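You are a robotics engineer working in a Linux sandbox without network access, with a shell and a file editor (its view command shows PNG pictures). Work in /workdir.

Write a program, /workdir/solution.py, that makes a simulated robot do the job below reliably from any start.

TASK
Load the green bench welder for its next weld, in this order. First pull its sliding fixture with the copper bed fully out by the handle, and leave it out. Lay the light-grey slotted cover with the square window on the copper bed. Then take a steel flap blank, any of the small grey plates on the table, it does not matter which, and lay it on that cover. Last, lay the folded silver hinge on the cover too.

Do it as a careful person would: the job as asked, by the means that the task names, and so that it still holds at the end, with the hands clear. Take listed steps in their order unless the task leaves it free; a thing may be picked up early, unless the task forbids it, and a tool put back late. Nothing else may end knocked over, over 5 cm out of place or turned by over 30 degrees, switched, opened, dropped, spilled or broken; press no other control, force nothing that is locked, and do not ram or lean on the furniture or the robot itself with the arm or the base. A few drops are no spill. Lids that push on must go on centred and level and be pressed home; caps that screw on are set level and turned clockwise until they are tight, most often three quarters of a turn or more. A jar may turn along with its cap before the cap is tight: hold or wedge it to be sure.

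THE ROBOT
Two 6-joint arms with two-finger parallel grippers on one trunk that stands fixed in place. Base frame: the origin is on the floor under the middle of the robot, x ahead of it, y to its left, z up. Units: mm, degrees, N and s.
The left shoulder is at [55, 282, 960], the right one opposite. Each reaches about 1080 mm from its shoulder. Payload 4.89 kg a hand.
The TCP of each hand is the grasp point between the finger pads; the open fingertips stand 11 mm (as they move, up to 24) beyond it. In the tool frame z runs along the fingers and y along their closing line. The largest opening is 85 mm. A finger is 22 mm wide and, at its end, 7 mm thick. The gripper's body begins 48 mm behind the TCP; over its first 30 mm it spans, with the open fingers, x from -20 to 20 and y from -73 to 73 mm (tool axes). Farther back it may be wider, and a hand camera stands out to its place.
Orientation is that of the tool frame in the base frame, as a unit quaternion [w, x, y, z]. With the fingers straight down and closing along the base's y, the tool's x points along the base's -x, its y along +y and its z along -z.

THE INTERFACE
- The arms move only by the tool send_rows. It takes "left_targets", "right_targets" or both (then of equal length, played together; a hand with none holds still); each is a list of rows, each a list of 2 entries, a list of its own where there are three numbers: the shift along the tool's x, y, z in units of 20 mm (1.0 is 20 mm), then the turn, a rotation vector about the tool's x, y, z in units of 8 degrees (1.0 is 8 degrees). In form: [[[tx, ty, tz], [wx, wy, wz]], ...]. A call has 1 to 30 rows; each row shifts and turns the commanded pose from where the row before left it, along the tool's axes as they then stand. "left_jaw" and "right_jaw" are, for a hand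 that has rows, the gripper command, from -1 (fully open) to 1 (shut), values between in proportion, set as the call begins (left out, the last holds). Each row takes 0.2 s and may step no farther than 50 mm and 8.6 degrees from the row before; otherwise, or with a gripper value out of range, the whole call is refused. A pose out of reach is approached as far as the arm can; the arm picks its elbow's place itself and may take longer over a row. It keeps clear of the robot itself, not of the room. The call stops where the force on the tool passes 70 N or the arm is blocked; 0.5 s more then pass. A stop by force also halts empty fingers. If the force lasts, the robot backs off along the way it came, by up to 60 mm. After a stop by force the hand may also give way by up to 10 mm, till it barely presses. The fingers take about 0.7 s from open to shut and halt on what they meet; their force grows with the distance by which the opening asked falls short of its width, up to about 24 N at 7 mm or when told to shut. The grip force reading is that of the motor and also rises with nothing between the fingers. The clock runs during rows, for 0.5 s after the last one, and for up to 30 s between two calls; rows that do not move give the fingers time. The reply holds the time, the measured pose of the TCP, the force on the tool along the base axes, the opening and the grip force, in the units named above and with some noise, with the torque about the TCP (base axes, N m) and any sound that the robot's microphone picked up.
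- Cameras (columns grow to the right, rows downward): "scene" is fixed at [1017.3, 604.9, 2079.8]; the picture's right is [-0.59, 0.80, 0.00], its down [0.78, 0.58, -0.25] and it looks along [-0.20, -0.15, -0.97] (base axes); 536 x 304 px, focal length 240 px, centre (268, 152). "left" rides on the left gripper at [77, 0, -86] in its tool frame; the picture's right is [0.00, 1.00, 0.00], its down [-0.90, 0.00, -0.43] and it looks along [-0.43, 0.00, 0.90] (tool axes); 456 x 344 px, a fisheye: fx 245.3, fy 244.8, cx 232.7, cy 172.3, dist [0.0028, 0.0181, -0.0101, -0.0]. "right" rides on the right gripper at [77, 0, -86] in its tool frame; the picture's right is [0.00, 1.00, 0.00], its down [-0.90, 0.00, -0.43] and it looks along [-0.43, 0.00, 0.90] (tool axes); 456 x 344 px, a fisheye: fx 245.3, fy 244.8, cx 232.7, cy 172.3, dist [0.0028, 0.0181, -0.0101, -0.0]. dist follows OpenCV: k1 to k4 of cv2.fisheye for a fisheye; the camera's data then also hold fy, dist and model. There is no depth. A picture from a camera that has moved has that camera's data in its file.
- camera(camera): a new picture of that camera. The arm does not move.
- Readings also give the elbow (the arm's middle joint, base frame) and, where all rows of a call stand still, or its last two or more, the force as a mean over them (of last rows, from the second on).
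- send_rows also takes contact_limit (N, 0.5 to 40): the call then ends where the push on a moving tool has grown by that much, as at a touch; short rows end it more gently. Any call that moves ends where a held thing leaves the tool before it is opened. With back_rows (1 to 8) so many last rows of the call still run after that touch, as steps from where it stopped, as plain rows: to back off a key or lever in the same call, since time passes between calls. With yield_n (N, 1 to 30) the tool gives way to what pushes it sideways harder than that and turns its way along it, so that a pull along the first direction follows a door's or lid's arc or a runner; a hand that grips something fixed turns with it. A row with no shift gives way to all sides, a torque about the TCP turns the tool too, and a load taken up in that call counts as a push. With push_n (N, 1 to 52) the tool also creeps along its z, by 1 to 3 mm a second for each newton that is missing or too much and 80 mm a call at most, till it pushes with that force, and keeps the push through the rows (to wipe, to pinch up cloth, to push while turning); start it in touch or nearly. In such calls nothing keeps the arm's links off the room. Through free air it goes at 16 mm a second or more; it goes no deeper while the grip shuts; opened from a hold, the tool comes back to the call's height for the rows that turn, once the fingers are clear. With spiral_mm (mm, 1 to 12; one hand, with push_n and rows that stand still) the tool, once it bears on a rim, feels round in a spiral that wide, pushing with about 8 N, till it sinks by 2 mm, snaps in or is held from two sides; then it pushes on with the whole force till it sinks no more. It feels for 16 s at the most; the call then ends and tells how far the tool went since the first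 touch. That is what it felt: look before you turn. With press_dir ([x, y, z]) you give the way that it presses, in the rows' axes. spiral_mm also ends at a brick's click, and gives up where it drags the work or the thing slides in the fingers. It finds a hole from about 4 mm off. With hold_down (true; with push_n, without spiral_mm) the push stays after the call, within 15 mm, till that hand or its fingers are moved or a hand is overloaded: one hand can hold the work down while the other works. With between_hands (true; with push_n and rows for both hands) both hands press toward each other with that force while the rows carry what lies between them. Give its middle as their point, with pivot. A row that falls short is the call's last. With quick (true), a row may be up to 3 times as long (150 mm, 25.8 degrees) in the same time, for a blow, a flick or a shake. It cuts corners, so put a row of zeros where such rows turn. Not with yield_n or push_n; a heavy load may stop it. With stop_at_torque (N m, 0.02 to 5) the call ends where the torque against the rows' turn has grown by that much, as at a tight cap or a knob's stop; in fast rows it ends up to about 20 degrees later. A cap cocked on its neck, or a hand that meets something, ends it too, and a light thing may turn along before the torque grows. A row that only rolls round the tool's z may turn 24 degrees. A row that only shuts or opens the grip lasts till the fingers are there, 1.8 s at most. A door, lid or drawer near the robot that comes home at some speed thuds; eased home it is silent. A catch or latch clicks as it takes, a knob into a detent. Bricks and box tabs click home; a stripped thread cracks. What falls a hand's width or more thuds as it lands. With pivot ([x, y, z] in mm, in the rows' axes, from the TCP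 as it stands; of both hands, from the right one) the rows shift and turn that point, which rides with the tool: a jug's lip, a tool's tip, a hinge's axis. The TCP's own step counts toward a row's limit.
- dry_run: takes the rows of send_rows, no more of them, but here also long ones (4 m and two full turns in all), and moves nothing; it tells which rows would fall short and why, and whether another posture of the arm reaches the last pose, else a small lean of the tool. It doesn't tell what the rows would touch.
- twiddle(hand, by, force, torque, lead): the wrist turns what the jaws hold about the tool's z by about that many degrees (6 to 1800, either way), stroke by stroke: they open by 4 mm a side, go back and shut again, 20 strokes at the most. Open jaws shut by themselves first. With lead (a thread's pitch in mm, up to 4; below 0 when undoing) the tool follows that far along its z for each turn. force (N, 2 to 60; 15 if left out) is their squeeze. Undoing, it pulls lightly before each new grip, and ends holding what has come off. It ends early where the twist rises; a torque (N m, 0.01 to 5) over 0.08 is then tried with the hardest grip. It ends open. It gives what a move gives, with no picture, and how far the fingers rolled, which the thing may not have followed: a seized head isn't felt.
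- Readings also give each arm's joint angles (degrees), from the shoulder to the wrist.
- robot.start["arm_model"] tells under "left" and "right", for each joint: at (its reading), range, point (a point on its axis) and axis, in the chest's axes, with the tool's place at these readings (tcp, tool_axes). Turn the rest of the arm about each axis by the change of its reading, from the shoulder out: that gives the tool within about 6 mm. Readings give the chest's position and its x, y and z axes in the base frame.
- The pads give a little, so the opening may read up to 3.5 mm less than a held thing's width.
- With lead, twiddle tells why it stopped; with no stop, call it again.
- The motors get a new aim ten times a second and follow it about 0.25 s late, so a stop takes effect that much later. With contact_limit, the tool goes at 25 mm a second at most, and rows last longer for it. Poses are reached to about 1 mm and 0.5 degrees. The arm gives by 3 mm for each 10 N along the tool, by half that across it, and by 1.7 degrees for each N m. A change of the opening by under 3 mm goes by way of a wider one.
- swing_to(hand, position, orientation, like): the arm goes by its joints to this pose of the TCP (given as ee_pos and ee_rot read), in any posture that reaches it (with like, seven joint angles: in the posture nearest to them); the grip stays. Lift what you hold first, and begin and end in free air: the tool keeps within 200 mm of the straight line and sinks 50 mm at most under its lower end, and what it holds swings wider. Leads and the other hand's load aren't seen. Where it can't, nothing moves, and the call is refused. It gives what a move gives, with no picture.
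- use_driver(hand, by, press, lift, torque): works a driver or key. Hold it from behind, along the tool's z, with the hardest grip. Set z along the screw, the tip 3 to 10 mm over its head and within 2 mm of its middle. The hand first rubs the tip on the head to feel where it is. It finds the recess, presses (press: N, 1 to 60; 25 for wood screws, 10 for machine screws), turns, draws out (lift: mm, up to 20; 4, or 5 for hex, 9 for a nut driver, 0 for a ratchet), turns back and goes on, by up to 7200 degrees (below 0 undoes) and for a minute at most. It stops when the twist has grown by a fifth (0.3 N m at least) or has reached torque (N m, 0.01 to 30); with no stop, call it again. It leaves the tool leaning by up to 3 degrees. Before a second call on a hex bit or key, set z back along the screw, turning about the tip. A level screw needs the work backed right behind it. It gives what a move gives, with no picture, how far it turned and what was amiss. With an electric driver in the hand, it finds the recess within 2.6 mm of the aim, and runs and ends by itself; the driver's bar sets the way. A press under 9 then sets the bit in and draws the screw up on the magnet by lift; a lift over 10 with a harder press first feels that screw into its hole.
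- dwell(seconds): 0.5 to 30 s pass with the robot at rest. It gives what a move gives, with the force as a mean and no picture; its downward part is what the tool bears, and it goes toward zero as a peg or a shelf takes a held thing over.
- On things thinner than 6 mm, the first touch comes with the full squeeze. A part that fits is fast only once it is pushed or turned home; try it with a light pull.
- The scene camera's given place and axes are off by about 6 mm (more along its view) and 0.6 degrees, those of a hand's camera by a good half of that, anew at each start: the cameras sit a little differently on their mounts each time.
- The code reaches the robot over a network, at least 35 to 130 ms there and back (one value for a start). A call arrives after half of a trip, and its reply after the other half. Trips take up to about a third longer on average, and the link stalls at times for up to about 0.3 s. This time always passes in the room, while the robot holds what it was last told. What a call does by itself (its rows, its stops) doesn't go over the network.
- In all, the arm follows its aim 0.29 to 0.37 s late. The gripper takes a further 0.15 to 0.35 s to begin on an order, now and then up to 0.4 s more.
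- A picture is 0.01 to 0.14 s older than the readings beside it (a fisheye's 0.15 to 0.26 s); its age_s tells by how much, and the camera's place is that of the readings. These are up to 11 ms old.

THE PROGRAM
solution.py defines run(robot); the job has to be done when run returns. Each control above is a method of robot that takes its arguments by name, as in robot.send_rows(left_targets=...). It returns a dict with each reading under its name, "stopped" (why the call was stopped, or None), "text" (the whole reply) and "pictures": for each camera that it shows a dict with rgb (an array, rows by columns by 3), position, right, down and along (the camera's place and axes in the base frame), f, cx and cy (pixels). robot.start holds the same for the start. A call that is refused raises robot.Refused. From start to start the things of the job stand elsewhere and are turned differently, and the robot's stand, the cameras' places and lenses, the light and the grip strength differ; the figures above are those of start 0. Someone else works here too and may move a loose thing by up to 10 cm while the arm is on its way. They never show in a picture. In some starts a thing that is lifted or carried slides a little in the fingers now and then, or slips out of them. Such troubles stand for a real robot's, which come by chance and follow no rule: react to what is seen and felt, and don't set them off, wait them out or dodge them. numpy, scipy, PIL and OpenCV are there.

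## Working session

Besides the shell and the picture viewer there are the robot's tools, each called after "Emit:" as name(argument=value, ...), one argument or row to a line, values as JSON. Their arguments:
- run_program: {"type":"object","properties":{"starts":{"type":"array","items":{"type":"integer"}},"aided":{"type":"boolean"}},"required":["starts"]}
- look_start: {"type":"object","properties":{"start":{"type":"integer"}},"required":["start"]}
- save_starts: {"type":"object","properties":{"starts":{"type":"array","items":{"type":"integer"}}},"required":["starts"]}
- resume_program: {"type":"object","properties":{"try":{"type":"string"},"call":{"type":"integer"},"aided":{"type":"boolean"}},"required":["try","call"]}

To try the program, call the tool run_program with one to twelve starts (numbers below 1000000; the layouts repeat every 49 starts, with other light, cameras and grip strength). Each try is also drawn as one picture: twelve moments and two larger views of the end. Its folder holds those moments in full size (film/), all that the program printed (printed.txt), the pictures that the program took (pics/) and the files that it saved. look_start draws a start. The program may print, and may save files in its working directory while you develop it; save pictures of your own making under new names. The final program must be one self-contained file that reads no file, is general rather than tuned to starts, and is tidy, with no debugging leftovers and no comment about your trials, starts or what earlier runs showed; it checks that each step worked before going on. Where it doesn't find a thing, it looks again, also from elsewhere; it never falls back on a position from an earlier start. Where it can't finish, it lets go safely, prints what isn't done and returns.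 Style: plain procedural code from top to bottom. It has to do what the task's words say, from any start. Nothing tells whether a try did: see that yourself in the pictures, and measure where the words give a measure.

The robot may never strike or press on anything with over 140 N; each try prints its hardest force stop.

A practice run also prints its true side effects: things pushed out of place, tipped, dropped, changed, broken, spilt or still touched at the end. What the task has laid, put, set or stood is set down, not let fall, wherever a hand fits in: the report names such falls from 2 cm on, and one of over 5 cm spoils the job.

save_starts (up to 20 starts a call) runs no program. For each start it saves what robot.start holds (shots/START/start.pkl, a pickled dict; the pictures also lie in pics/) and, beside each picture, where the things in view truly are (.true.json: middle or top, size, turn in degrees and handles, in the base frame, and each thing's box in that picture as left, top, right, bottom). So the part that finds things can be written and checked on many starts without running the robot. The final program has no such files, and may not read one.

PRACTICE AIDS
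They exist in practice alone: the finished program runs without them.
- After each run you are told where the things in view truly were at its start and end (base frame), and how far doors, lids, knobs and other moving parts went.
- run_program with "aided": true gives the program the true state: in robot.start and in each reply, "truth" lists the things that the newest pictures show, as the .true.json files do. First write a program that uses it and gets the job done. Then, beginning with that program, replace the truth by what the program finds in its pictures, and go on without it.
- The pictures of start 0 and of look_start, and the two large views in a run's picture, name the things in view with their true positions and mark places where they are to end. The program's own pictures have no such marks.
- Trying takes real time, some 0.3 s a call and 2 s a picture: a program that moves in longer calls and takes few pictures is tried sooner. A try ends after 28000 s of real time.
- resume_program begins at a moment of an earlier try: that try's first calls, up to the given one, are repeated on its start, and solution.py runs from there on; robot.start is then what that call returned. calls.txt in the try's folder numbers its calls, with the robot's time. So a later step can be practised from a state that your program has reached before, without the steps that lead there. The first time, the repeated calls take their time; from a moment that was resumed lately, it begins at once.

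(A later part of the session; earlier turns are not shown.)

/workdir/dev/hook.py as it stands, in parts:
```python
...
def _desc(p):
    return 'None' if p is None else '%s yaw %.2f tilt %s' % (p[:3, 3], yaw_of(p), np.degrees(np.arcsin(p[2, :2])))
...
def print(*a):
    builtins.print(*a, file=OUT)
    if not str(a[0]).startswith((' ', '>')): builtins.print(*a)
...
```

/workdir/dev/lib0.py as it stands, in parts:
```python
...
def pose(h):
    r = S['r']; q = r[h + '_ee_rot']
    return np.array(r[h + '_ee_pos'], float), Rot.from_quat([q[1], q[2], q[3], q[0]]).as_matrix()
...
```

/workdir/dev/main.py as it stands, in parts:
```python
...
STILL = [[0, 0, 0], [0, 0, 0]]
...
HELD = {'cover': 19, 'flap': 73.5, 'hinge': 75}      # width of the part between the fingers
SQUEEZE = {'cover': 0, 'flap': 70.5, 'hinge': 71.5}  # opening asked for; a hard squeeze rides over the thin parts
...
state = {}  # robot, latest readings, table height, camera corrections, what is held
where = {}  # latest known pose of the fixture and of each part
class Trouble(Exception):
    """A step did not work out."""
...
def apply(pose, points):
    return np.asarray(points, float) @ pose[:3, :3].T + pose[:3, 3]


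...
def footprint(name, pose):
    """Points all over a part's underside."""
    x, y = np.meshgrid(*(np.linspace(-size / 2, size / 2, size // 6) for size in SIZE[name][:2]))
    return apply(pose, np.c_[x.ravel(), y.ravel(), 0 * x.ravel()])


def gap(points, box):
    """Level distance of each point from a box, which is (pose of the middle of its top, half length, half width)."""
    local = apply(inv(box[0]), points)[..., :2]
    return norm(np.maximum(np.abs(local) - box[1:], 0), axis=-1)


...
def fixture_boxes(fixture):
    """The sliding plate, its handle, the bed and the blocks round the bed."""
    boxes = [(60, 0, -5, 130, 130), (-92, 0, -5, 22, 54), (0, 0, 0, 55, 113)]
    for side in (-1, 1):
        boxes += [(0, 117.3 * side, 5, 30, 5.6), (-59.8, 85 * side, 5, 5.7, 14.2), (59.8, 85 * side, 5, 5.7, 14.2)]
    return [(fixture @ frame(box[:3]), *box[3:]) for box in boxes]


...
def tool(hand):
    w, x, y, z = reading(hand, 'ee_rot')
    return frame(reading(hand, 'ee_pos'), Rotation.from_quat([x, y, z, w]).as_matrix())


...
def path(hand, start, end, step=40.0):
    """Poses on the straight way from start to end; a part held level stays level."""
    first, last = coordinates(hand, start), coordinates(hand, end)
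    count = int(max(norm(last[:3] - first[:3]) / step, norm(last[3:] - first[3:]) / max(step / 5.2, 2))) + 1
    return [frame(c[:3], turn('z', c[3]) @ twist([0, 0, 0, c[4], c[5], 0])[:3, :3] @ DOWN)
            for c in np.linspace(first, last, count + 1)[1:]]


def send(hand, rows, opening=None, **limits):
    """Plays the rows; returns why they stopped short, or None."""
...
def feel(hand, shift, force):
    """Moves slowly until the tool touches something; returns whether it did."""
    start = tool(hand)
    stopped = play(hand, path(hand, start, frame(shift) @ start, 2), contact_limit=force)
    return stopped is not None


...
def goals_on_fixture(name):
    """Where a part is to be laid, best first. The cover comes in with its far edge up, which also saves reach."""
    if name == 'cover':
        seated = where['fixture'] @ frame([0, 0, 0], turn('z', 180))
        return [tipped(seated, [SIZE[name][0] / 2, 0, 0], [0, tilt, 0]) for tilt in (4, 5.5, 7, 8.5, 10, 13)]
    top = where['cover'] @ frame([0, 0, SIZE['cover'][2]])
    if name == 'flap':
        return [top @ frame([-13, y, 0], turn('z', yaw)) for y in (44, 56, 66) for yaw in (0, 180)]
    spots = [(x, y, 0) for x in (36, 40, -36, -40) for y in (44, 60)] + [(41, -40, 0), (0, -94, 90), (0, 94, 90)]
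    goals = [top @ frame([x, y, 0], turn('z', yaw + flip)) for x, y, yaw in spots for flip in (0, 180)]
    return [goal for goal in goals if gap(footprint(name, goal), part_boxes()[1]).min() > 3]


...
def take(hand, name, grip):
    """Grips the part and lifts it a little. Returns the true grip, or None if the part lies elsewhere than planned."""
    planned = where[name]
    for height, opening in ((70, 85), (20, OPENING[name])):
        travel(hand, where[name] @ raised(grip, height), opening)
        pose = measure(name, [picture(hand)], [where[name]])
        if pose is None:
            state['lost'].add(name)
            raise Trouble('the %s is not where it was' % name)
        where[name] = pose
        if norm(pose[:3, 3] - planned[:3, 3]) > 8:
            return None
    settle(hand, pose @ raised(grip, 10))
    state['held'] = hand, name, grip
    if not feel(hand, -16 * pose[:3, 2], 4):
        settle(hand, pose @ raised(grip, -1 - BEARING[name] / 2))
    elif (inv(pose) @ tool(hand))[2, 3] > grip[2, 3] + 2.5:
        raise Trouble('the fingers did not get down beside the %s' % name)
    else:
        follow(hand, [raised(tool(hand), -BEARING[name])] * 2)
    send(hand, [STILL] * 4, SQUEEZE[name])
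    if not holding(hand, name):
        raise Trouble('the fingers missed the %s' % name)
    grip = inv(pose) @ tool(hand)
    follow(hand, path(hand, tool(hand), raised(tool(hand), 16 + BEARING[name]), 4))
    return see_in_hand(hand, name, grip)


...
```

Emit:
run_program(
  starts=[9,3,10,12],
  aided=true,
)

```text
start 9: the program ran to its end; ended at 253 s after 138 calls; force stops 0; side effects: none; picture: runs/019_start9/film.png
truly, at the start (base frame, mm): welding shuttle middle [1057.0, -40.0, 778.0], slid to 0.0 (shut 0.0, open 105.0); slotted vent cover middle [647.0, 403.0, 754.0], turned 166.0 degrees; welding nest top [1060.0, -40.0, 786.0], turned -90.0 degrees; steel flap blank middle [720.0, -220.0, 751.0], turned 0.0 degrees; butt hinge middle [784.0, -92.0, 753.0], turned 149.0 degrees; steel flap blank middle [1002.0, 884.0, 755.0], turned -73.0 degrees; steel flap blank middle [1066.0, 919.0, 756.0], turned -64.0 degrees; steel flap blank middle [1165.0, 865.0, 758.0], turned -33.0 degrees; steel flap blank middle [1141.0, 776.0, 761.0], turned -66.0 degrees; steel flap blank middle [1142.0, 691.0, 757.0], turned -112.0 degrees; steel flap blank middle [1146.0, 697.0, 757.0], turned -106.0 degrees; steel flap blank middle [1154.0, 714.0, 759.0], turned -107.0 degrees; steel flap blank middle [1162.0, 730.0, 759.0], turned -90.0 degrees; steel flap blank middle [1173.0, 743.0, 758.0], turned -90.0 degrees; steel flap blank middle [1180.0, 758.0, 758.0], turned -109.0 degrees; steel flap blank middle [1180.0, 772.0, 759.0], turned -109.0 degrees
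truly, at the end (base frame, mm): welding shuttle middle [952.0, -40.0, 778.0], slid to 105.0 (shut 0.0, open 105.0); slotted vent cover middle [954.0, -41.0, 790.0], turned -180.0 degrees; welding nest top [955.0, -40.0, 786.0], turned -90.0 degrees; steel flap blank middle [968.0, -85.0, 795.0], turned 1.0 degrees; butt hinge middle [920.0, -87.0, 797.0], turned -179.0 degrees; steel flap blank middle [1165.0, 865.0, 758.0], turned -33.0 degrees; steel flap blank middle [1141.0, 776.0, 761.0], turned -66.0 degrees; steel flap blank middle [1146.0, 697.0, 757.0], turned -106.0 degrees; steel flap blank middle [1154.0, 714.0, 759.0], turned -107.0 degrees; steel flap blank middle [1162.0, 730.0, 759.0], turned -90.0 degrees; steel flap blank middle [1173.0, 743.0, 758.0], turned -90.0 degrees; steel flap blank middle [1180.0, 772.0, 759.0], turned -109.0 degrees; steel flap blank middle [1196.0, 791.0, 759.0], turned -112.0 degrees; steel flap blank middle [1065.0, 717.0, 765.0], turned -43.0 degrees; steel flap blank middle [1044.0, 914.0, 765.0], turned -67.0 degrees; steel flap blank middle [1066.0, 923.0, 764.0], turned -58.0 degrees
truly, parts that move: welding shuttle slides from 0 (shut) to 105 (open) mm: 0 at the start, 0 to 105 on the way, 105 at the end
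The welder is loaded.
end 138 calls 252.8 s

start 3: the program ran to its end; ended at 258 s after 144 calls; force stops 0; side effects: none; picture: runs/019_start3/film.png
truly, at the start (base frame, mm): welding shuttle middle [1107.0, -40.0, 778.0], slid to 0.0 (shut 0.0, open 105.0); slotted vent cover middle [796.0, 135.0, 754.0], turned 84.0 degrees; welding nest top [1110.0, -40.0, 786.0], turned -90.0 degrees; steel flap blank middle [770.0, -220.0, 751.0], turned 0.0 degrees; butt hinge middle [681.0, -102.0, 753.0], turned 161.0 degrees; steel flap blank middle [1052.0, 884.0, 755.0], turned -73.0 degrees; steel flap blank middle [1116.0, 919.0, 756.0], turned -64.0 degrees; steel flap blank middle [1215.0, 865.0, 758.0], turned -33.0 degrees; steel flap blank middle [1173.0, 757.0, 760.0], turned -71.0 degrees; steel flap blank middle [1191.0, 776.0, 761.0], turned -66.0 degrees; steel flap blank middle [1192.0, 691.0, 757.0], turned -112.0 degrees; steel flap blank middle [1196.0, 697.0, 757.0], turned -106.0 degrees; steel flap blank middle [1204.0, 714.0, 759.0], turned -107.0 degrees; steel flap blank middle [1212.0, 729.0, 759.0], turned -90.0 degrees; steel flap blank middle [1223.0, 743.0, 758.0], turned -90.0 degrees; steel flap blank middle [1230.0, 758.0, 758.0], turned -109.0 degrees
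truly, at the end (base frame, mm): welding shuttle middle [1002.0, -40.0, 778.0], slid to 105.0 (shut 0.0, open 105.0); slotted vent cover middle [1004.0, -41.0, 790.0], turned 180.0 degrees; welding nest top [1005.0, -40.0, 786.0], turned -90.0 degrees; steel flap blank middle [1018.0, -84.0, 795.0], turned 0.0 degrees; butt hinge middle [969.0, -87.0, 797.0], turned -180.0 degrees; steel flap blank middle [1215.0, 865.0, 758.0], turned -33.0 degrees; steel flap blank middle [1191.0, 776.0, 761.0], turned -66.0 degrees; steel flap blank middle [1196.0, 697.0, 757.0], turned -106.0 degrees; steel flap blank middle [1204.0, 714.0, 759.0], turned -107.0 degrees; steel flap blank middle [1212.0, 729.0, 759.0], turned -90.0 degrees; steel flap blank middle [1223.0, 743.0, 758.0], turned -90.0 degrees; steel flap blank middle [1230.0, 772.0, 759.0], turned -109.0 degrees; steel flap blank middle [1246.0, 791.0, 759.0], turned -112.0 degrees; steel flap blank middle [1115.0, 717.0, 765.0], turned -43.0 degrees; steel flap blank middle [1094.0, 914.0, 765.0], turned -67.0 degrees; steel flap blank middle [1116.0, 923.0, 764.0], turned -58.0 degrees
truly, parts that move: welding shuttle slides from 0 (shut) to 105 (open) mm: 0 at the start, 0 to 105 on the way, 105 at the end
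The welder is loaded.
end 144 calls 258.0 s

start 10: the program ran to its end; ended at 297 s after 159 calls; force stops 0; side effects: none; picture: runs/019_start10/film.png
truly, at the start (base frame, mm): welding shuttle middle [1057.0, -40.0, 778.0], slid to 0.0 (shut 0.0, open 105.0); slotted vent cover middle [742.0, 341.0, 754.0], turned 109.0 degrees; welding nest top [1060.0, -40.0, 786.0], turned -90.0 degrees; steel flap blank middle [720.0, -220.0, 751.0], turned 0.0 degrees; butt hinge middle [797.0, 42.0, 753.0], turned -59.0 degrees; steel flap blank middle [1002.0, 884.0, 755.0], turned -73.0 degrees; steel flap blank middle [1035.0, 903.0, 755.0], turned -57.0 degrees; steel flap blank middle [1043.0, 911.0, 756.0], turned -62.0 degrees; steel flap blank middle [1066.0, 919.0, 756.0], turned -64.0 degrees; steel flap blank middle [1165.0, 865.0, 758.0], turned -33.0 degrees; steel flap blank middle [1123.0, 757.0, 760.0], turned -71.0 degrees; steel flap blank middle [1141.0, 776.0, 761.0], turned -66.0 degrees; steel flap blank middle [1142.0, 691.0, 757.0], turned -112.0 degrees; steel flap blank middle [1146.0, 697.0, 757.0], turned -106.0 degrees; steel flap blank middle [1154.0, 714.0, 759.0], turned -107.0 degrees; steel flap blank middle [1162.0, 730.0, 759.0], turned -90.0 degrees
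truly, at the end (base frame, mm): welding shuttle middle [952.0, -40.0, 778.0], slid to 105.0 (shut 0.0, open 105.0); slotted vent cover middle [955.0, -41.0, 790.0], turned -179.0 degrees; welding nest top [955.0, -40.0, 786.0], turned -90.0 degrees; steel flap blank middle [968.0, -84.0, 795.0], turned 1.0 degrees; steel flap blank middle [1165.0, 865.0, 758.0], turned -33.0 degrees; steel flap blank middle [1123.0, 757.0, 760.0], turned -71.0 degrees; steel flap blank middle [1141.0, 776.0, 761.0], turned -66.0 degrees; steel flap blank middle [1146.0, 697.0, 757.0], turned -106.0 degrees; steel flap blank middle [1154.0, 714.0, 759.0], turned -107.0 degrees; steel flap blank middle [1162.0, 730.0, 759.0], turned -90.0 degrees; steel flap blank middle [1173.0, 743.0, 758.0], turned -90.0 degrees; steel flap blank middle [1180.0, 758.0, 758.0], turned -109.0 degrees; steel flap blank middle [1180.0, 772.0, 759.0], turned -109.0 degrees; steel flap blank middle [1191.0, 785.0, 759.0], turned -115.0 degrees; steel flap blank middle [1196.0, 791.0, 759.0], turned -112.0 degrees; steel flap blank middle [1005.0, 694.0, 758.0], turned -44.0 degrees
truly, parts that move: welding shuttle slides from 0 (shut) to 105 (open) mm: 0 at the start, 0 to 105 on the way, 105 at the end
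The welder is loaded.
end 159 calls 297.0 s

start 12: the program ran to its end; ended at 335 s after 185 calls; force stops 0; side effects: none; picture: runs/019_start12/film.png
truly, at the start (base frame, mm): welding shuttle middle [1107.0, -40.0, 778.0], slid to 0.0 (shut 0.0, open 105.0); slotted vent cover middle [715.0, 437.0, 754.0], turned -166.0 degrees; welding nest top [1110.0, -40.0, 786.0], turned -90.0 degrees; steel flap blank middle [770.0, -220.0, 751.0], turned 0.0 degrees; steel flap blank middle [1052.0, 884.0, 755.0], turned -73.0 degrees; steel flap blank middle [1116.0, 919.0, 756.0], turned -64.0 degrees; steel flap blank middle [1215.0, 865.0, 758.0], turned -33.0 degrees; steel flap blank middle [1191.0, 776.0, 761.0], turned -66.0 degrees; steel flap blank middle [1196.0, 697.0, 757.0], turned -106.0 degrees; steel flap blank middle [1204.0, 714.0, 759.0], turned -107.0 degrees; steel flap blank middle [1212.0, 729.0, 759.0], turned -90.0 degrees; steel flap blank middle [1223.0, 743.0, 758.0], turned -90.0 degrees; steel flap blank middle [1230.0, 758.0, 758.0], turned -109.0 degrees; steel flap blank middle [1230.0, 772.0, 759.0], turned -109.0 degrees; steel flap blank middle [1241.0, 785.0, 759.0], turned -115.0 degrees; steel flap blank middle [1246.0, 791.0, 759.0], turned -112.0 degrees
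truly, at the end (base frame, mm): welding shuttle middle [1002.0, -40.0, 778.0], slid to 105.0 (shut 0.0, open 105.0); slotted vent cover middle [1004.0, -42.0, 790.0], turned -180.0 degrees; welding nest top [1005.0, -40.0, 786.0], turned -90.0 degrees; steel flap blank middle [1018.0, -86.0, 795.0], turned 0.0 degrees; steel flap blank middle [1215.0, 865.0, 758.0], turned -33.0 degrees; steel flap blank middle [1191.0, 776.0, 761.0], turned -66.0 degrees; steel flap blank middle [1192.0, 691.0, 757.0], turned -112.0 degrees; steel flap blank middle [1196.0, 697.0, 757.0], turned -106.0 degrees; steel flap blank middle [1204.0, 714.0, 759.0], turned -107.0 degrees; steel flap blank middle [1212.0, 729.0, 759.0], turned -90.0 degrees; steel flap blank middle [1223.0, 743.0, 758.0], turned -90.0 degrees; steel flap blank middle [1230.0, 758.0, 758.0], turned -109.0 degrees; steel flap blank middle [1230.0, 772.0, 759.0], turned -109.0 degrees; steel flap blank middle [1241.0, 785.0, 759.0], turned -115.0 degrees; steel flap blank middle [1246.0, 791.0, 759.0], turned -112.0 degrees; steel flap blank middle [1115.0, 717.0, 765.0], turned -43.0 degrees
truly, parts that move: welding shuttle slides from 0 (shut) to 105 (open) mm: 0 at the start, 0 to 105 on the way, 105 at the end
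Trying again: stopped in row 6 (right hand): the held thing left the tool; the commanded pose is now the measured one
The welder is loaded.
end 185 calls 334.9 s
```

```bash
cd /workdir && sed -n '/load:cover/,$p' runs/019_start12/trace.txt | cut -c1-175; tail -4 runs/019_start10/trace.txt | cut -c1-175
```

```text
> load:cover #64 t=129
  plan cover ['right'] None
> set_aside:cover #64 t=129
  plan cover ['right', 'left'] ('left', 'grip', array([ 43.  , -18.  ,  24.09]), array([ 0.,  0., -1.]), 'goal', '[719.44 258.81 750.23] yaw -179.89 tilt [0. 0.]')
> take:left,cover #64 t=129
  fit cover #67 [714.89 436.75 750.23] yaw -165.91 tilt [ 0. -0.] OK match 0.92 TRUE [715.0, 437.0, 754.0] -166.0 0
  fit cover #69 [714.89 436.77 750.23] yaw -165.89 tilt [ 0. -0.] OK match 0.89 TRUE [715.0, 437.0, 754.0] -166.0 0
   #73 left stop: TOUCH p [668.6, 443.9, 773.0] F [-0.4, -0.3, 0.1] w 36.1 g 0.0
   #75 left stop: None p [668.6, 443.8, 774.8] F [-0.9, 0.0, -0.7] w 18.5 g 32.5
  fit cover #77 [713.89 436.8  764.83] yaw -165.95 tilt [0.88 0.04] OK match 0.82 TRUE [715.0, 437.0, 768.0] -166.0 0
> carry:left,cover #77 t=152
> line_up:left,cover #78 t=157
  fit cover #79 [721.55 258.22 772.67] yaw 179.99 tilt [-0.36  0.33] OK match 0.83 TRUE [722.0, 259.0, 776.0] -180.0 1
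  fit cover #81 [719.57 259.35 761.95] yaw -179.97 tilt [-0.02 -0.31] OK match 0.84 TRUE [720.0, 259.0, 765.0] -180.0 1
   #82 left stop: TOUCH p [675.5, 277.5, 775.0] F [1.6, -0.4, 0.1] w 18.5 g 32.6
   #83 left stop: None p [675.5, 277.4, 775.0] F [-0.7, 0.3, -0.2] w 37.3 g 0.1
> load:cover #84 t=167
  plan cover ['right'] ('right', 'grip', array([43.  , -7.48, 26.36]), array([ 0.  , -0.5 , -0.87]), 'goal', '[1004.52  -40.49  792.52] yaw -179.84 tilt [-7.  0.]')
> take:right,cover #84 t=167
  fit cover #87 [718.74 258.81 750.23] yaw -179.88 tilt [ 0. -0.] OK match 0.89 TRUE [719.0, 259.0, 754.0] -180.0 0
  fit cover #89 [718.71 259.08 750.23] yaw -179.84 tilt [-0. -0.] OK match 0.85 TRUE [719.0, 259.0, 754.0] -180.0 0
   #92 right stop: TOUCH p [675.5, 266.6, 775.4] F [-0.5, -0.1, 0.6] w 36.1 g 0.3
   #94 right stop: None p [676.3, 266.7, 777.5] F [-0.1, -0.1, 1.2] w 18.5 g 33.0
  fit cover #96 [717.7  257.99 764.07] yaw 179.95 tilt [-0.06 -0.09] OK match 0.77 TRUE [718.0, 259.0, 767.0] 180.0 0
> carry:right,cover #96 t=189
> seat_cover:right #97 t=196
> line_up:right,cover #97 t=196
  fit cover #98 [1004.71  -41.07  810.15] yaw -179.87 tilt [-6.98  0.24] OK match 0.69 TRUE [1005.0, -40.0, 814.0] -180.0 7
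  fit cover #100 [1006.58  -38.55  809.17] yaw -179.83 tilt [-7.3  -2.16] OK match 0.70 TRUE [1007.0, -38.0, 812.0] -180.0 7
   #101 right stop: TOUCH p [961.0, -30.3, 815.2] F [0.3, 0.7, 0.3] w 18.5 g 32.7
   #102 right stop: TOUCH p [960.1, -35.0, 814.8] F [2.0, 1.2, -0.7] w 18.5 g 32.9
   #104 right stop: TOUCH p [961.0, -34.2, 814.3] F [0.7, 0.3, 2.2] w 18.5 g 33.0
   #105 right stop: TOUCH p [957.9, -34.3, 814.0] F [0.1, 0.8, 0.4] w 18.5 g 32.6
   #106 right stop: None p [957.9, -34.3, 814.1] F [-0.6, 0.4, -0.5] w 38.2 g 0.0
> view_fixture: #107 t=212
  fit fixture #111 [1004.81  -39.82  786.23] yaw 0.06 tilt [ 0.02 -0.17] OK match 0.87 TRUE [1005.0, -40.0, 786.0] -90.0 
  fit cover #111 [1004.09  -41.53  785.97] yaw -179.41 tilt [-0.41 -0.25] OK match 0.89 TRUE [1004.0, -42.0, 790.0] -180.0 0
> load:flap #111 t=220
  plan flap ['right'] ('right', 'grip', array([ 1.93,  0.  , 18.66]), array([ 0.5 ,  0.  , -0.87]), 'goal', '[1017.54  -85.39  793.97] yaw 0.59 tilt [0. 0.]')
> take:right,flap #111 t=220
  fit flap #113 [ 769.81 -219.89  750.23] yaw 0.33 tilt [ 0. -0.] OK match 0.69 TRUE [770.0, -220.0, 751.0] 0.0 0
  fit flap #115 [ 770.   -219.95  750.23] yaw 0.07 tilt [ 0. -0.] OK match 0.68 TRUE [770.0, -220.0, 751.0] 0.0 0
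   #119 right stop: TOUCH p [771.1, -220.3, 766.7] F [-0.3, -0.6, 0.3] w 80.4 g 0.5
   #121 right stop: None p [771.0, -220.0, 769.0] F [-5.6, -1.0, 14.2] w 73.2 g 10.8
  fit flap #123 [ 769.83 -219.82  764.38] yaw 0.46 tilt [-0.18  0.02] OK match 0.52 TRUE [771.0, -220.0, 764.0] 0.0 0
> carry:right,flap #123 t=239
   #124 right stop: stopped in row 6 (right hand): the held thing left the tool; the commanded pose is now the measured one p [822.9, -184.3, 784.6] F [0.5, -0.2, -0.3] w 70.1
Trying again: stopped in row 6 (right hand): the held thing left the tool; the commanded pose is now the measured one
   #126 right stop: None p [823.3, -186.0, 793.8] F [0.7, 0.2, 0.4] w 82.2 g 0.0
> load:flap #127 t=246
> seek:flap #127 t=246
  fit flap #129 [ 808.57 -192.99  750.23] yaw -0.18 tilt [ 0. -0.] OK match 0.63 TRUE [809.0, -192.0, 751.0] 0.0 0
  plan flap ['right'] ('right', 'grip', array([ 1.93,  0.  , 18.66]), array([ 0.5 ,  0.  , -0.87]), 'goal', '[1017.54  -85.39  793.97] yaw 0.59 tilt [0. 0.]')
> take:right,flap #129 t=248
  fit flap #131 [ 808.21 -192.42  750.23] yaw 0.30 tilt [ 0. -0.] OK match 0.71 TRUE [809.0, -192.0, 751.0] 0.0 0
  fit flap #133 [ 808.29 -192.11  750.23] yaw 0.45 tilt [ 0. -0.] OK match 0.68 TRUE [809.0, -192.0, 751.0] 0.0 0
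   #137 right stop: TOUCH p [809.3, -191.4, 766.6] F [0.5, -1.2, 0.7] w 80.0 g 0.5
   #139 right stop: None p [808.8, -191.4, 768.7] F [-2.2, -1.3, 12.8] w 73.6 g 9.3
  fit flap #141 [ 808.79 -190.88  764.38] yaw 0.39 tilt [0.13 0.  ] OK match 0.53 TRUE [810.0, -191.0, 765.0] 1.0 0
> carry:right,flap #141 t=264
> line_up:right,flap #142 t=268
  fit flap #143 [1017.62  -86.1   798.53] yaw 1.00 tilt [-0.09 -0.08] OK match 0.42 TRUE [1019.0, -87.0, 799.0] 1.0 0
  fit flap #147 [1017.18  -86.01  800.82] yaw 0.79 tilt [0.39 0.14] OK match 0.41 TRUE [1018.0, -87.0, 801.0] 0.0 0
   #148 right stop: TOUCH p [1018.3, -86.5, 812.9] F [0.6, 0.1, 1.8] w 73.3 g 6.8
   #149 right stop: None p [1018.3, -86.5, 812.9] F [0.4, -0.3, 0.2] w 82.2 g 0.1
> view_fixture: #150 t=278
  fit fixture #154 [1004.7   -39.91  786.5 ] yaw -0.03 tilt [-0.27 -0.15] OK match 0.87 TRUE [1005.0, -40.0, 786.0] -90.0 
  fit flap #154 [1018.3   -86.62  793.97] yaw -0.02 tilt [0. 0.] OK match 0.43 TRUE [1018.0, -86.0, 795.0] 0.0 0
> load:hinge #154 t=283
  plan hinge ['right'] ('right', 'grip', array([ 3.75,  0.  , 17.98]), array([ 0.42,  0.  , -0.91]), 'goal', '[968.54 -85.9  793.97] yaw 0.59 tilt [0. 0.]')
> take:right,hinge #154 t=283
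  fit hinge #156 [825.95  30.89 750.23] yaw 78.41 tilt [-0. -0.] OK match 0.83 TRUE [826.0, 31.0, 753.0] 78.0 0
  fit hinge #158 [826.14  31.56 750.23] yaw 78.04 tilt [ 0. -0.] OK match 0.74 TRUE [826.0, 31.0, 753.0] 78.0 0
   #162 right stop: None p [826.9, 35.3, 768.0] F [-0.3, -0.3, 2.3] w 75.0 g 13.2
  fit hinge #164 [824.02  29.39 766.05] yaw 77.94 tilt [-0.1  -0.04] OK match 0.68 TRUE [825.0, 32.0, 767.0] 78.0 0
> carry:right,hinge #164 t=297
> line_up:right,hinge #165 t=303
  fit hinge #166 [969.2  -87.29 802.25] yaw 0.69 tilt [-0.75 -0.13] OK match 0.60 TRUE [972.0, -88.0, 803.0] 0.0 0
  fit hinge #170 [969.43 -86.04 798.68] yaw 0.72 tilt [0.29 0.12] OK match 0.61 TRUE [971.0, -87.0, 800.0] 0.0 1
  fit hinge #172 [968.51 -86.27 799.52] yaw 0.73 tilt [-0.22 -0.04] OK match 0.61 TRUE [970.0, -87.0, 801.0] 0.0 0
   #173 right stop: TOUCH p [974.7, -86.8, 812.1] F [-0.6, 0.0, 0.3] w 75.0 g 12.7
   #174 right stop: None p [974.7, -86.8, 812.1] F [-0.4, 1.0, -0.3] w 85.1 g 0.1
> view_fixture: #175 t=314
  fit fixture #179 [1004.72  -39.88  786.5 ] yaw -0.05 tilt [-0.23 -0.15] OK match 0.87 TRUE [1005.0, -40.0, 786.0] -90.0 
  fit hinge #179 [970.08 -86.67 793.97] yaw 0.55 tilt [ 0. -0.] OK match 0.75 TRUE [970.0, -87.0, 797.0] 0.0 0
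> load:flap #179 t=320
> view_fixture: #179 t=320
  fit fixture #183 [1004.6   -39.9   786.33] yaw -0.03 tilt [-0.27 -0.16] OK match 0.87 TRUE [1005.0, -40.0, 786.0] -90.0 
  fit flap #183 [1017.99  -86.6   793.97] yaw 0.23 tilt [0. 0.] OK match 0.44 TRUE [1018.0, -86.0, 795.0] 0.0 0
The welder is loaded.
> view_fixture: #153 t=282
  fit fixture #157 [954.8  -40.42 786.39] yaw 0.05 tilt [-0.2   0.01] OK match 0.87 TRUE [955.0, -40.0, 786.0] -90.0 
  fit flap #157 [967.9  -84.61 794.29] yaw 0.75 tilt [0. 0.] OK match 0.38 TRUE [968.0, -84.0, 795.0] 1.0 0
The welder is loaded.
```

View /workdir/runs/019_start12/film.png

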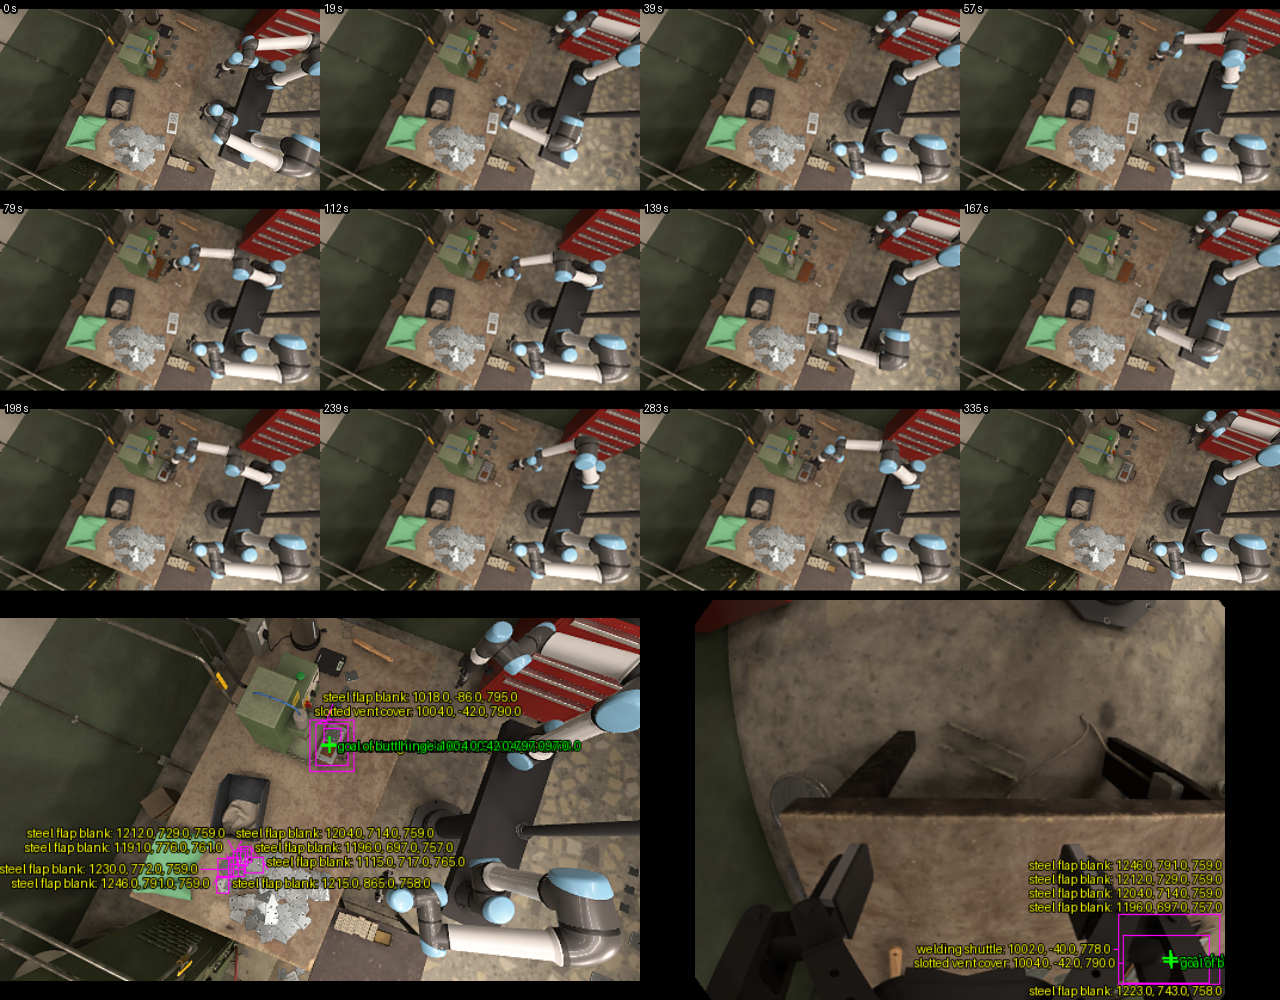

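```bash
cd /workdir && python3 - <<'EOF'
s=open('/workdir/dev/main.py').read()
s=s.replace("for y in (44, 56, 66) for yaw in (0, 180)]","for y in (16, 30, 44, 56, 66) for yaw in (0, 180)]")
s=s.replace("for x in (36, 40, -36, -40) for y in (44, 60)]","for x in (35, 40, -35, -40) for y in (16, 38, 60)]")
s=s.replace("feel(hand, -16 * pose[:3, 2], 4)","feel(hand, -18 * pose[:3, 2], 4)")
open('/workdir/dev/main.py','w').write(s)
EOF
cat > dev/drops.py <<'EOF'


# ======== induced drops ========
DROPS = {'cover': 2, 'flap': 2, 'hinge': 2}
_follow = follow
def follow(hand, poses, opening=None):
    global RNG
    if TAG[-1].startswith('carry') and DROPS[state['held'][1]]:
        _, name, grip = state['held']
        if 'RNG' not in globals(): RNG = np.random.default_rng(int(state['table'] * 1e4) % 100000)
        F = where['fixture']
        if (poses[-1] @ inv(grip))[2, 3] > F[2, 3]:
            dense = [q for a, b in zip([tool(hand)] + poses, poses) for q in path(hand, a, b, 4)]
            over = [i for i, q in enumerate(dense) if min(gap(footprint(name, q @ inv(grip)), b).min() for b in fixture_boxes(F)) == 0]
            if over and over[0] > 0:
                DROPS[name] -= 1
                k = min(len(dense) - 1, over[0] + int(RNG.uniform(0, {'cover': 80, 'flap': 50, 'hinge': 30}[name]) / 3.5))
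                p = dense[k]; j = int(np.argmin([norm(q[:3, 3] - p[:3, 3]) for q in poses]))
                _follow(hand, poses[:max(j - 1, 0)] + path(hand, poses[max(j - 2, 0)], p, 20))
                print('DROP', name, apply(inv(F), (p @ inv(grip))[:3, 3]))
                send(hand, [STILL] * 2, HELD[name] + 7)
                send(hand, [STILL] * 2, SQUEEZE[name])
                _follow(hand, path(hand, tool(hand), dense[min(len(dense) - 1, k + 8)], 20))
                raise Trouble('induced drop')
    return _follow(hand, poses, opening)
_seek = seek
def seek(name):
    n = len(LOG)
    try: _seek(name)
    finally:
        t = [e['truth'][name] for e in LOG[n:] if name in e['truth']][-1:]
        print('SEEK', name, len(LOG) - n, 'pics', _desc(inv(where['fixture']) @ where[name]), 'TRUE', [(apply(inv(where['fixture']), x['centre']), x.get('yaw'), x.get('tilt')) for x in t])
EOF
cat dev/main.py dev/hook.py dev/drops.py > solution.py; python3 -c "import solution"
```

```text
(no output)
```

Emit:
run_program(
  starts=[14,16,18,20],
  aided=true,
)

```text
start 14: the program ran to its end; ended at 529 s after 277 calls; force stops 0; side effects: steel flap blank was let fall 5 cm into its place; picture: runs/020_start14/film.png
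truly, at the start (base frame, mm): welding shuttle middle [1057.0, -90.0, 778.0], slid to 0.0 (shut 0.0, open 105.0); slotted vent cover middle [836.0, 237.0, 754.0], turned 68.0 degrees; welding nest top [1060.0, -90.0, 786.0], turned -90.0 degrees; steel flap blank middle [720.0, -270.0, 751.0], turned 0.0 degrees; butt hinge middle [653.0, -161.0, 753.0], turned 15.0 degrees; steel flap blank middle [1002.0, 834.0, 755.0], turned -73.0 degrees; steel flap blank middle [1066.0, 869.0, 756.0], turned -64.0 degrees; steel flap blank middle [1165.0, 815.0, 758.0], turned -33.0 degrees; steel flap blank middle [1123.0, 707.0, 760.0], turned -71.0 degrees; steel flap blank middle [1141.0, 726.0, 761.0], turned -66.0 degrees; steel flap blank middle [1142.0, 641.0, 757.0], turned -112.0 degrees; steel flap blank middle [1146.0, 647.0, 757.0], turned -106.0 degrees; steel flap blank middle [1154.0, 664.0, 759.0], turned -107.0 degrees; steel flap blank middle [1162.0, 680.0, 759.0], turned -90.0 degrees; steel flap blank middle [1173.0, 693.0, 758.0], turned -90.0 degrees; steel flap blank middle [1180.0, 708.0, 758.0], turned -109.0 degrees
truly, at the end (base frame, mm): welding shuttle middle [952.0, -90.0, 778.0], slid to 105.0 (shut 0.0, open 105.0); slotted vent cover middle [954.0, -91.0, 790.0], turned -180.0 degrees; welding nest top [955.0, -90.0, 786.0], turned -90.0 degrees; steel flap blank middle [836.0, -185.0, 751.0], turned -1.0 degrees; butt hinge middle [653.0, -161.0, 753.0], turned 15.0 degrees; steel flap blank middle [1165.0, 815.0, 758.0], turned -33.0 degrees; steel flap blank middle [1123.0, 707.0, 760.0], turned -71.0 degrees; steel flap blank middle [1141.0, 726.0, 761.0], turned -66.0 degrees; steel flap blank middle [1146.0, 647.0, 757.0],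 turned -106.0 degrees; steel flap blank middle [1154.0, 664.0, 759.0], turned -107.0 degrees; steel flap blank middle [1162.0, 680.0, 759.0], turned -90.0 degrees; steel flap blank middle [1173.0, 693.0, 758.0], turned -90.0 degrees; steel flap blank middle [1180.0, 708.0, 758.0], turned -109.0 degrees; steel flap blank middle [1180.0, 722.0, 759.0], turned -109.0 degrees; steel flap blank middle [1191.0, 735.0, 759.0], turned -115.0 degrees; steel flap blank middle [1196.0, 741.0, 759.0], turned -112.0 degrees
truly, parts that move: welding shuttle slides from 0 (shut) to 105 (open) mm: 0 at the start, 0 to 105 on the way, 105 at the end
DROP cover [-102.63   -0.     18.71]
Trying again: induced drop
SEEK cover 4 pics [-119.83    6.33  -15.52] yaw 173.43 tilt [-23.54   0.01] TRUE [(array([-121.3 ,    6.04,  -12.29]), 173.0, 23)]
Trying again: no hand can get at the cover
SEEK cover 4 pics [-120.07    3.83  -14.5 ] yaw 173.39 tilt [-23.72  -0.54] TRUE [(array([-120.87,    6.8 ,  -12.29]), 173.0, 23)]
DROP cover [-163.41   -0.      7.52]
Trying again: induced drop
SEEK cover 4 pics [-172.71   -0.77  -36.08] yaw -174.25 tilt [0.11 0.11] TRUE [(array([-172.9 ,   -0.72,  -32.3 ]), -174.0, 0)]
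DROP flap [-79.38 -76.97  13.91]
Trying again: induced drop
SEEK flap 4 pics [-119.12  -94.94  -36.11] yaw -1.11 tilt [-0.1  -0.49] TRUE [(array([-118.97,  -94.82,  -35.51]), -1.0, 0)]
Trying again: no hand can get at the flap
SEEK flap 4 pics [-118.99  -94.99  -35.97] yaw -1.08 tilt [ 0.34 -0.24] TRUE [(array([-118.81,  -94.67,  -35.17]), -1.0, 0)]
Trying again: no hand can get at the flap
SEEK flap 4 pics [-119.17  -95.16  -35.74] yaw -1.04 tilt [ 0.36 -0.33] TRUE [(array([-118.91,  -94.97,  -35.16]), -1.0, 0)]
Trying again: no hand can get at the flap
SEEK flap 4 pics [-119.01  -95.    -35.82] yaw -1.11 tilt [ 0.22 -0.17] TRUE [(array([-118.76,  -94.74,  -35.19]), -1.0, 0)]
Trying again: no hand can get at the flap
SEEK flap 4 pics [-118.91  -95.33  -36.05] yaw -1.03 tilt [ 0.3  -0.22] TRUE [(array([-118.72,  -94.99,  -35.45]), -1.0, 0)]
Trying again: no hand can get at the flap
SEEK flap 4 pics [-118.84  -95.16  -36.05] yaw -0.95 tilt [ 0.26 -0.18] TRUE [(array([-118.57,  -94.88,  -35.28]), -1.0, 0)]
Trying again: no hand can get at the flap
SEEK flap 4 pics [-119.16  -94.84  -35.8 ] yaw -1.23 tilt [ 0.45 -0.33] TRUE [(array([-119.01,  -94.67,  -35.18]), -1.0, 0)]
Trying again: no hand can get at the flap
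Not done: lay a flap blank on the cover; lay the hinge on the cover; confirm that the flap blank still lies on the cover
end 277 calls 529.2 s

start 16: the program ran to its end; ended at 325 s after 139 calls; force stops 0; side effects: slotted vent cover was let fall 4 cm into its place; picture: runs/020_start16/film.png
truly, at the start (base frame, mm): welding shuttle middle [1007.0, -90.0, 778.0], slid to 0.0 (shut 0.0, open 105.0); slotted vent cover middle [677.0, 264.0, 754.0], turned 175.0 degrees; welding nest top [1010.0, -90.0, 786.0], turned -90.0 degrees; steel flap blank middle [670.0, -270.0, 751.0], turned 0.0 degrees; butt hinge middle [786.0, 156.0, 753.0], turned 98.0 degrees; steel flap blank middle [1115.0, 815.0, 758.0], turned -33.0 degrees; steel flap blank middle [1073.0, 707.0, 760.0], turned -71.0 degrees; steel flap blank middle [1091.0, 726.0, 761.0], turned -66.0 degrees; steel flap blank middle [1092.0, 641.0, 757.0], turned -112.0 degrees; steel flap blank middle [1096.0, 647.0, 757.0], turned -106.0 degrees; steel flap blank middle [1104.0, 664.0, 759.0], turned -107.0 degrees; steel flap blank middle [1112.0, 680.0, 759.0], turned -90.0 degrees; steel flap blank middle [1123.0, 693.0, 758.0], turned -90.0 degrees; steel flap blank middle [1130.0, 708.0, 758.0], turned -109.0 degrees; steel flap blank middle [1130.0, 722.0, 759.0], turned -109.0 degrees; steel flap blank middle [1141.0, 735.0, 759.0], turned -115.0 degrees
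truly, at the end (base frame, mm): welding shuttle middle [902.0, -90.0, 778.0], slid to 104.9 (shut 0.0, open 105.0); slotted vent cover middle [769.0, -89.0, 770.0], turned 177.0 degrees; welding nest top [905.0, -90.0, 786.0], turned -90.0 degrees; steel flap blank middle [670.0, -270.0, 751.0], turned 0.0 degrees; butt hinge middle [786.0, 156.0, 753.0], turned 98.0 degrees; steel flap blank middle [1115.0, 815.0, 758.0], turned -33.0 degrees; steel flap blank middle [1073.0, 707.0, 760.0], turned -71.0 degrees; steel flap blank middle [1091.0, 726.0, 761.0], turned -66.0 degrees; steel flap blank middle [1096.0, 647.0, 757.0], turned -106.0 degrees; steel flap blank middle [1104.0, 664.0, 759.0], turned -107.0 degrees; steel flap blank middle [1112.0, 680.0, 759.0], turned -90.0 degrees; steel flap blank middle [1123.0, 693.0, 758.0], turned -90.0 degrees; steel flap blank middle [1130.0, 708.0, 758.0], turned -109.0 degrees; steel flap blank middle [1130.0, 722.0, 759.0], turned -109.0 degrees; steel flap blank middle [1141.0, 735.0, 759.0], turned -115.0 degrees; steel flap blank middle [1146.0, 741.0, 759.0], turned -112.0 degrees
truly, parts that move: welding shuttle slides from 0 (shut) to 105 (open) mm: 0 at the start, 0 to 105 on the way, 104.9 at the end
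DROP cover [-125.42   -0.     18.26]
Trying again: induced drop
SEEK cover 4 pics [-134.73    1.41  -19.36] yaw 176.75 tilt [-18.65   0.12] TRUE [(array([-135.94,    1.36,  -16.11]), 177.0, 18)]
Trying again: no hand can get at the cover
SEEK cover 4 pics [-134.63    1.    -19.37] yaw 176.78 tilt [-18.72   0.13] TRUE [(array([-135.84,    1.21,  -16.11]), 177.0, 18)]
Trying again: no hand can get at the cover
SEEK cover 4 pics [-134.68    1.08  -19.4 ] yaw 176.77 tilt [-18.72   0.14] TRUE [(array([-135.83,    1.04,  -16.21]), 177.0, 18)]
Trying again: no hand can get at the cover
SEEK cover 4 pics [-134.62    0.96  -19.38] yaw 176.77 tilt [-18.71   0.23] TRUE [(array([-135.57,    0.97,  -16.26]), 177.0, 18)]
Trying again: no hand can get at the cover
SEEK cover 4 pics [-134.64    1.    -19.32] yaw 176.80 tilt [-18.8    0.15] TRUE [(array([-135.92,    1.07,  -16.02]), 177.0, 18)]
Trying again: no hand can get at the cover
SEEK cover 4 pics [-134.68    1.05  -19.39] yaw 176.85 tilt [-18.75   0.06] TRUE [(array([-135.87,    1.01,  -16.02]), 177.0, 18)]
Trying again: no hand can get at the cover
SEEK cover 4 pics [-134.83    1.2   -19.42] yaw 176.81 tilt [-18.64   0.08] TRUE [(array([-136.02,    1.16,  -16.  ]), 177.0, 18)]
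Trying again: no hand can get at the cover
Not done: lay the cover on the copper bed; lay a flap blank on the cover; lay the hinge on the cover; confirm that the flap blank still lies on the cover
end 139 calls 324.5 s

start 18: the program ran to its end; ended at 353 s after 165 calls; force stops 0; side effects: none; picture: runs/020_start18/film.png
truly, at the start (base frame, mm): welding shuttle middle [1107.0, -40.0, 778.0], slid to 0.0 (shut 0.0, open 105.0); slotted vent cover middle [831.0, 343.0, 754.0], turned 52.0 degrees; welding nest top [1110.0, -40.0, 786.0], turned -90.0 degrees; steel flap blank middle [770.0, -220.0, 751.0], turned 0.0 degrees; butt hinge middle [708.0, -59.0, 753.0], turned 115.0 degrees; steel flap blank middle [1052.0, 884.0, 755.0], turned -73.0 degrees; steel flap blank middle [1116.0, 919.0, 756.0], turned -64.0 degrees; steel flap blank middle [1215.0, 865.0, 758.0], turned -33.0 degrees; steel flap blank middle [1173.0, 757.0, 760.0], turned -71.0 degrees; steel flap blank middle [1191.0, 776.0, 761.0], turned -66.0 degrees; steel flap blank middle [1192.0, 691.0, 757.0], turned -112.0 degrees; steel flap blank middle [1196.0, 697.0, 757.0], turned -106.0 degrees; steel flap blank middle [1204.0, 714.0, 759.0], turned -107.0 degrees; steel flap blank middle [1212.0, 729.0, 759.0], turned -90.0 degrees; steel flap blank middle [1223.0, 743.0, 758.0], turned -90.0 degrees; steel flap blank middle [1230.0, 758.0, 758.0], turned -109.0 degrees
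truly, at the end (base frame, mm): welding shuttle middle [1002.0, -40.0, 778.0], slid to 104.9 (shut 0.0, open 105.0); slotted vent cover middle [868.0, -43.0, 770.0], turned -179.0 degrees; welding nest top [1005.0, -40.0, 786.0], turned -90.0 degrees; steel flap blank middle [770.0, -220.0, 751.0], turned 0.0 degrees; butt hinge middle [708.0, -59.0, 753.0], turned 115.0 degrees; steel flap blank middle [1215.0, 865.0, 758.0], turned -33.0 degrees; steel flap blank middle [1173.0, 757.0, 760.0], turned -71.0 degrees; steel flap blank middle [1191.0, 776.0, 761.0], turned -66.0 degrees; steel flap blank middle [1192.0, 691.0, 757.0], turned -112.0 degrees; steel flap blank middle [1196.0, 697.0, 757.0], turned -106.0 degrees; steel flap blank middle [1204.0, 714.0, 759.0], turned -107.0 degrees; steel flap blank middle [1212.0, 729.0, 759.0], turned -90.0 degrees; steel flap blank middle [1223.0, 743.0, 758.0], turned -90.0 degrees; steel flap blank middle [1230.0, 758.0, 758.0], turned -109.0 degrees; steel flap blank middle [1230.0, 772.0, 759.0], turned -109.0 degrees; steel flap blank middle [1241.0, 785.0, 759.0], turned -115.0 degrees
truly, parts that move: welding shuttle slides from 0 (shut) to 105 (open) mm: 0 at the start, 0 to 105 on the way, 104.9 at the end
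DROP cover [-87.53  -0.02  20.53]
Trying again: induced drop
SEEK cover 4 pics [-135.37   -2.58  -19.45] yaw -179.58 tilt [-18.7    0.01] TRUE [(array([-136.87,   -2.  ,  -16.03]), -179.0, 18)]
Trying again: no hand can get at the cover
SEEK cover 4 pics [-135.58   -2.58  -19.47] yaw -179.65 tilt [-18.59  -0.01] TRUE [(array([-137.12,   -2.  ,  -15.9 ]), -179.0, 18)]
Trying again: no hand can get at the cover
SEEK cover 4 pics [-135.57   -3.06  -19.27] yaw -179.60 tilt [-18.43   0.03] TRUE [(array([-136.94,   -2.31,  -16.06]), -179.0, 18)]
Trying again: the fingers did not get down beside the cover
SEEK cover 4 pics [-135.48   -3.39  -19.15] yaw -179.54 tilt [-18.61   0.06] TRUE [(array([-136.84,   -2.63,  -15.87]), -179.0, 18)]
Trying again: no hand can get at the cover
SEEK cover 4 pics [-135.44   -2.52  -19.51] yaw -179.61 tilt [-18.62  -0.02] TRUE [(array([-137.04,   -1.97,  -15.99]), -179.0, 18)]
Trying again: no hand can get at the cover
SEEK cover 4 pics [-135.45   -2.74  -19.4 ] yaw -179.61 tilt [-18.51   0.01] TRUE [(array([-136.9 ,   -1.98,  -15.93]), -179.0, 18)]
Trying again: no hand can get at the cover
Not done: lay the cover on the copper bed; lay a flap blank on the cover; lay the hinge on the cover; confirm that the flap blank still lies on the cover
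end 165 calls 353.3 s

start 20: the program ran to its end; ended at 156 s after 81 calls; force stops 0; side effects: none; picture: runs/020_start20/film.png
truly, at the start (base frame, mm): welding shuttle middle [1057.0, -40.0, 778.0], slid to 0.0 (shut 0.0, open 105.0); slotted vent cover middle [690.0, 432.0, 754.0], turned 125.0 degrees; welding nest top [1060.0, -40.0, 786.0], turned -90.0 degrees; steel flap blank middle [720.0, -220.0, 751.0], turned 0.0 degrees; butt hinge middle [688.0, 139.0, 753.0], turned 67.0 degrees; steel flap blank middle [1002.0, 884.0, 755.0], turned -73.0 degrees; steel flap blank middle [1066.0, 919.0, 756.0], turned -64.0 degrees; steel flap blank middle [1165.0, 865.0, 758.0], turned -33.0 degrees; steel flap blank middle [1123.0, 757.0, 760.0], turned -71.0 degrees; steel flap blank middle [1141.0, 776.0, 761.0], turned -66.0 degrees; steel flap blank middle [1142.0, 691.0, 757.0], turned -112.0 degrees; steel flap blank middle [1146.0, 697.0, 757.0], turned -106.0 degrees; steel flap blank middle [1154.0, 714.0, 759.0], turned -107.0 degrees; steel flap blank middle [1162.0, 730.0, 759.0], turned -90.0 degrees; steel flap blank middle [1173.0, 743.0, 758.0], turned -90.0 degrees; steel flap blank middle [1180.0, 758.0, 758.0], turned -109.0 degrees
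truly, at the end (base frame, mm): welding shuttle middle [952.0, -40.0, 778.0], slid to 105.0 (shut 0.0, open 105.0); slotted vent cover middle [690.0, 432.0, 754.0], turned 125.0 degrees; welding nest top [955.0, -40.0, 786.0], turned -90.0 degrees; steel flap blank middle [720.0, -220.0, 751.0], turned 0.0 degrees; butt hinge middle [688.0, 139.0, 753.0], turned 67.0 degrees; steel flap blank middle [1165.0, 865.0, 758.0], turned -33.0 degrees; steel flap blank middle [1141.0, 776.0, 761.0], turned -66.0 degrees; steel flap blank middle [1146.0, 697.0, 757.0], turned -106.0 degrees; steel flap blank middle [1154.0, 714.0, 759.0], turned -107.0 degrees; steel flap blank middle [1162.0, 730.0, 759.0], turned -90.0 degrees; steel flap blank middle [1173.0, 743.0, 758.0], turned -90.0 degrees; steel flap blank middle [1180.0, 758.0, 758.0], turned -109.0 degrees; steel flap blank middle [1180.0, 772.0, 759.0], turned -109.0 degrees; steel flap blank middle [1196.0, 791.0, 759.0], turned -112.0 degrees; steel flap blank middle [1065.0, 717.0, 765.0], turned -43.0 degrees; steel flap blank middle [1002.0, 888.0, 761.0], turned -44.0 degrees
truly, parts that move: welding shuttle slides from 0 (shut) to 105 (open) mm: 0 at the start, 0 to 105 on the way, 105 at the end
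Trying again: no hand can get at the cover
SEEK cover 1 pics [-263.88  473.28  -36.15] yaw 125.26 tilt [ 0. -0.] TRUE [(array([-264.13,  473.28,  -31.95]), 125.0, 0)]
Trying again: no hand can get at the cover
SEEK cover 1 pics [-264.14  473.08  -36.15] yaw 125.22 tilt [ 0. -0.] TRUE [(array([-264.13,  473.28,  -31.95]), 125.0, 0)]
Trying again: no hand can get at the cover
SEEK cover 1 pics [-264.27  473.22  -36.15] yaw 125.20 tilt [ 0. -0.] TRUE [(array([-264.13,  473.28,  -31.95]), 125.0, 0)]
Trying again: no hand can get at the cover
SEEK cover 1 pics [-264.14  473.4   -36.15] yaw 125.25 tilt [ 0. -0.] TRUE [(array([-264.13,  473.28,  -31.95]), 125.0, 0)]
Trying again: no hand can get at the cover
SEEK cover 1 pics [-264.16  473.22  -36.15] yaw 125.25 tilt [ 0. -0.] TRUE [(array([-264.13,  473.28,  -31.95]), 125.0, 0)]
Trying again: no hand can get at the cover
SEEK cover 1 pics [-263.97  473.49  -36.15] yaw 125.24 tilt [0. 0.] TRUE [(array([-264.13,  473.28,  -31.95]), 125.0, 0)]
Trying again: no hand can get at the cover
SEEK cover 1 pics [-264.17  473.32  -36.15] yaw 125.27 tilt [0. 0.] TRUE [(array([-264.13,  473.28,  -31.95]), 125.0, 0)]
Trying again: no hand can get at the cover
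Not done: lay the cover on the copper bed; lay a flap blank on the cover; lay the hinge on the cover; confirm that the flap blank still lies on the cover
end 81 calls 156.2 s
```

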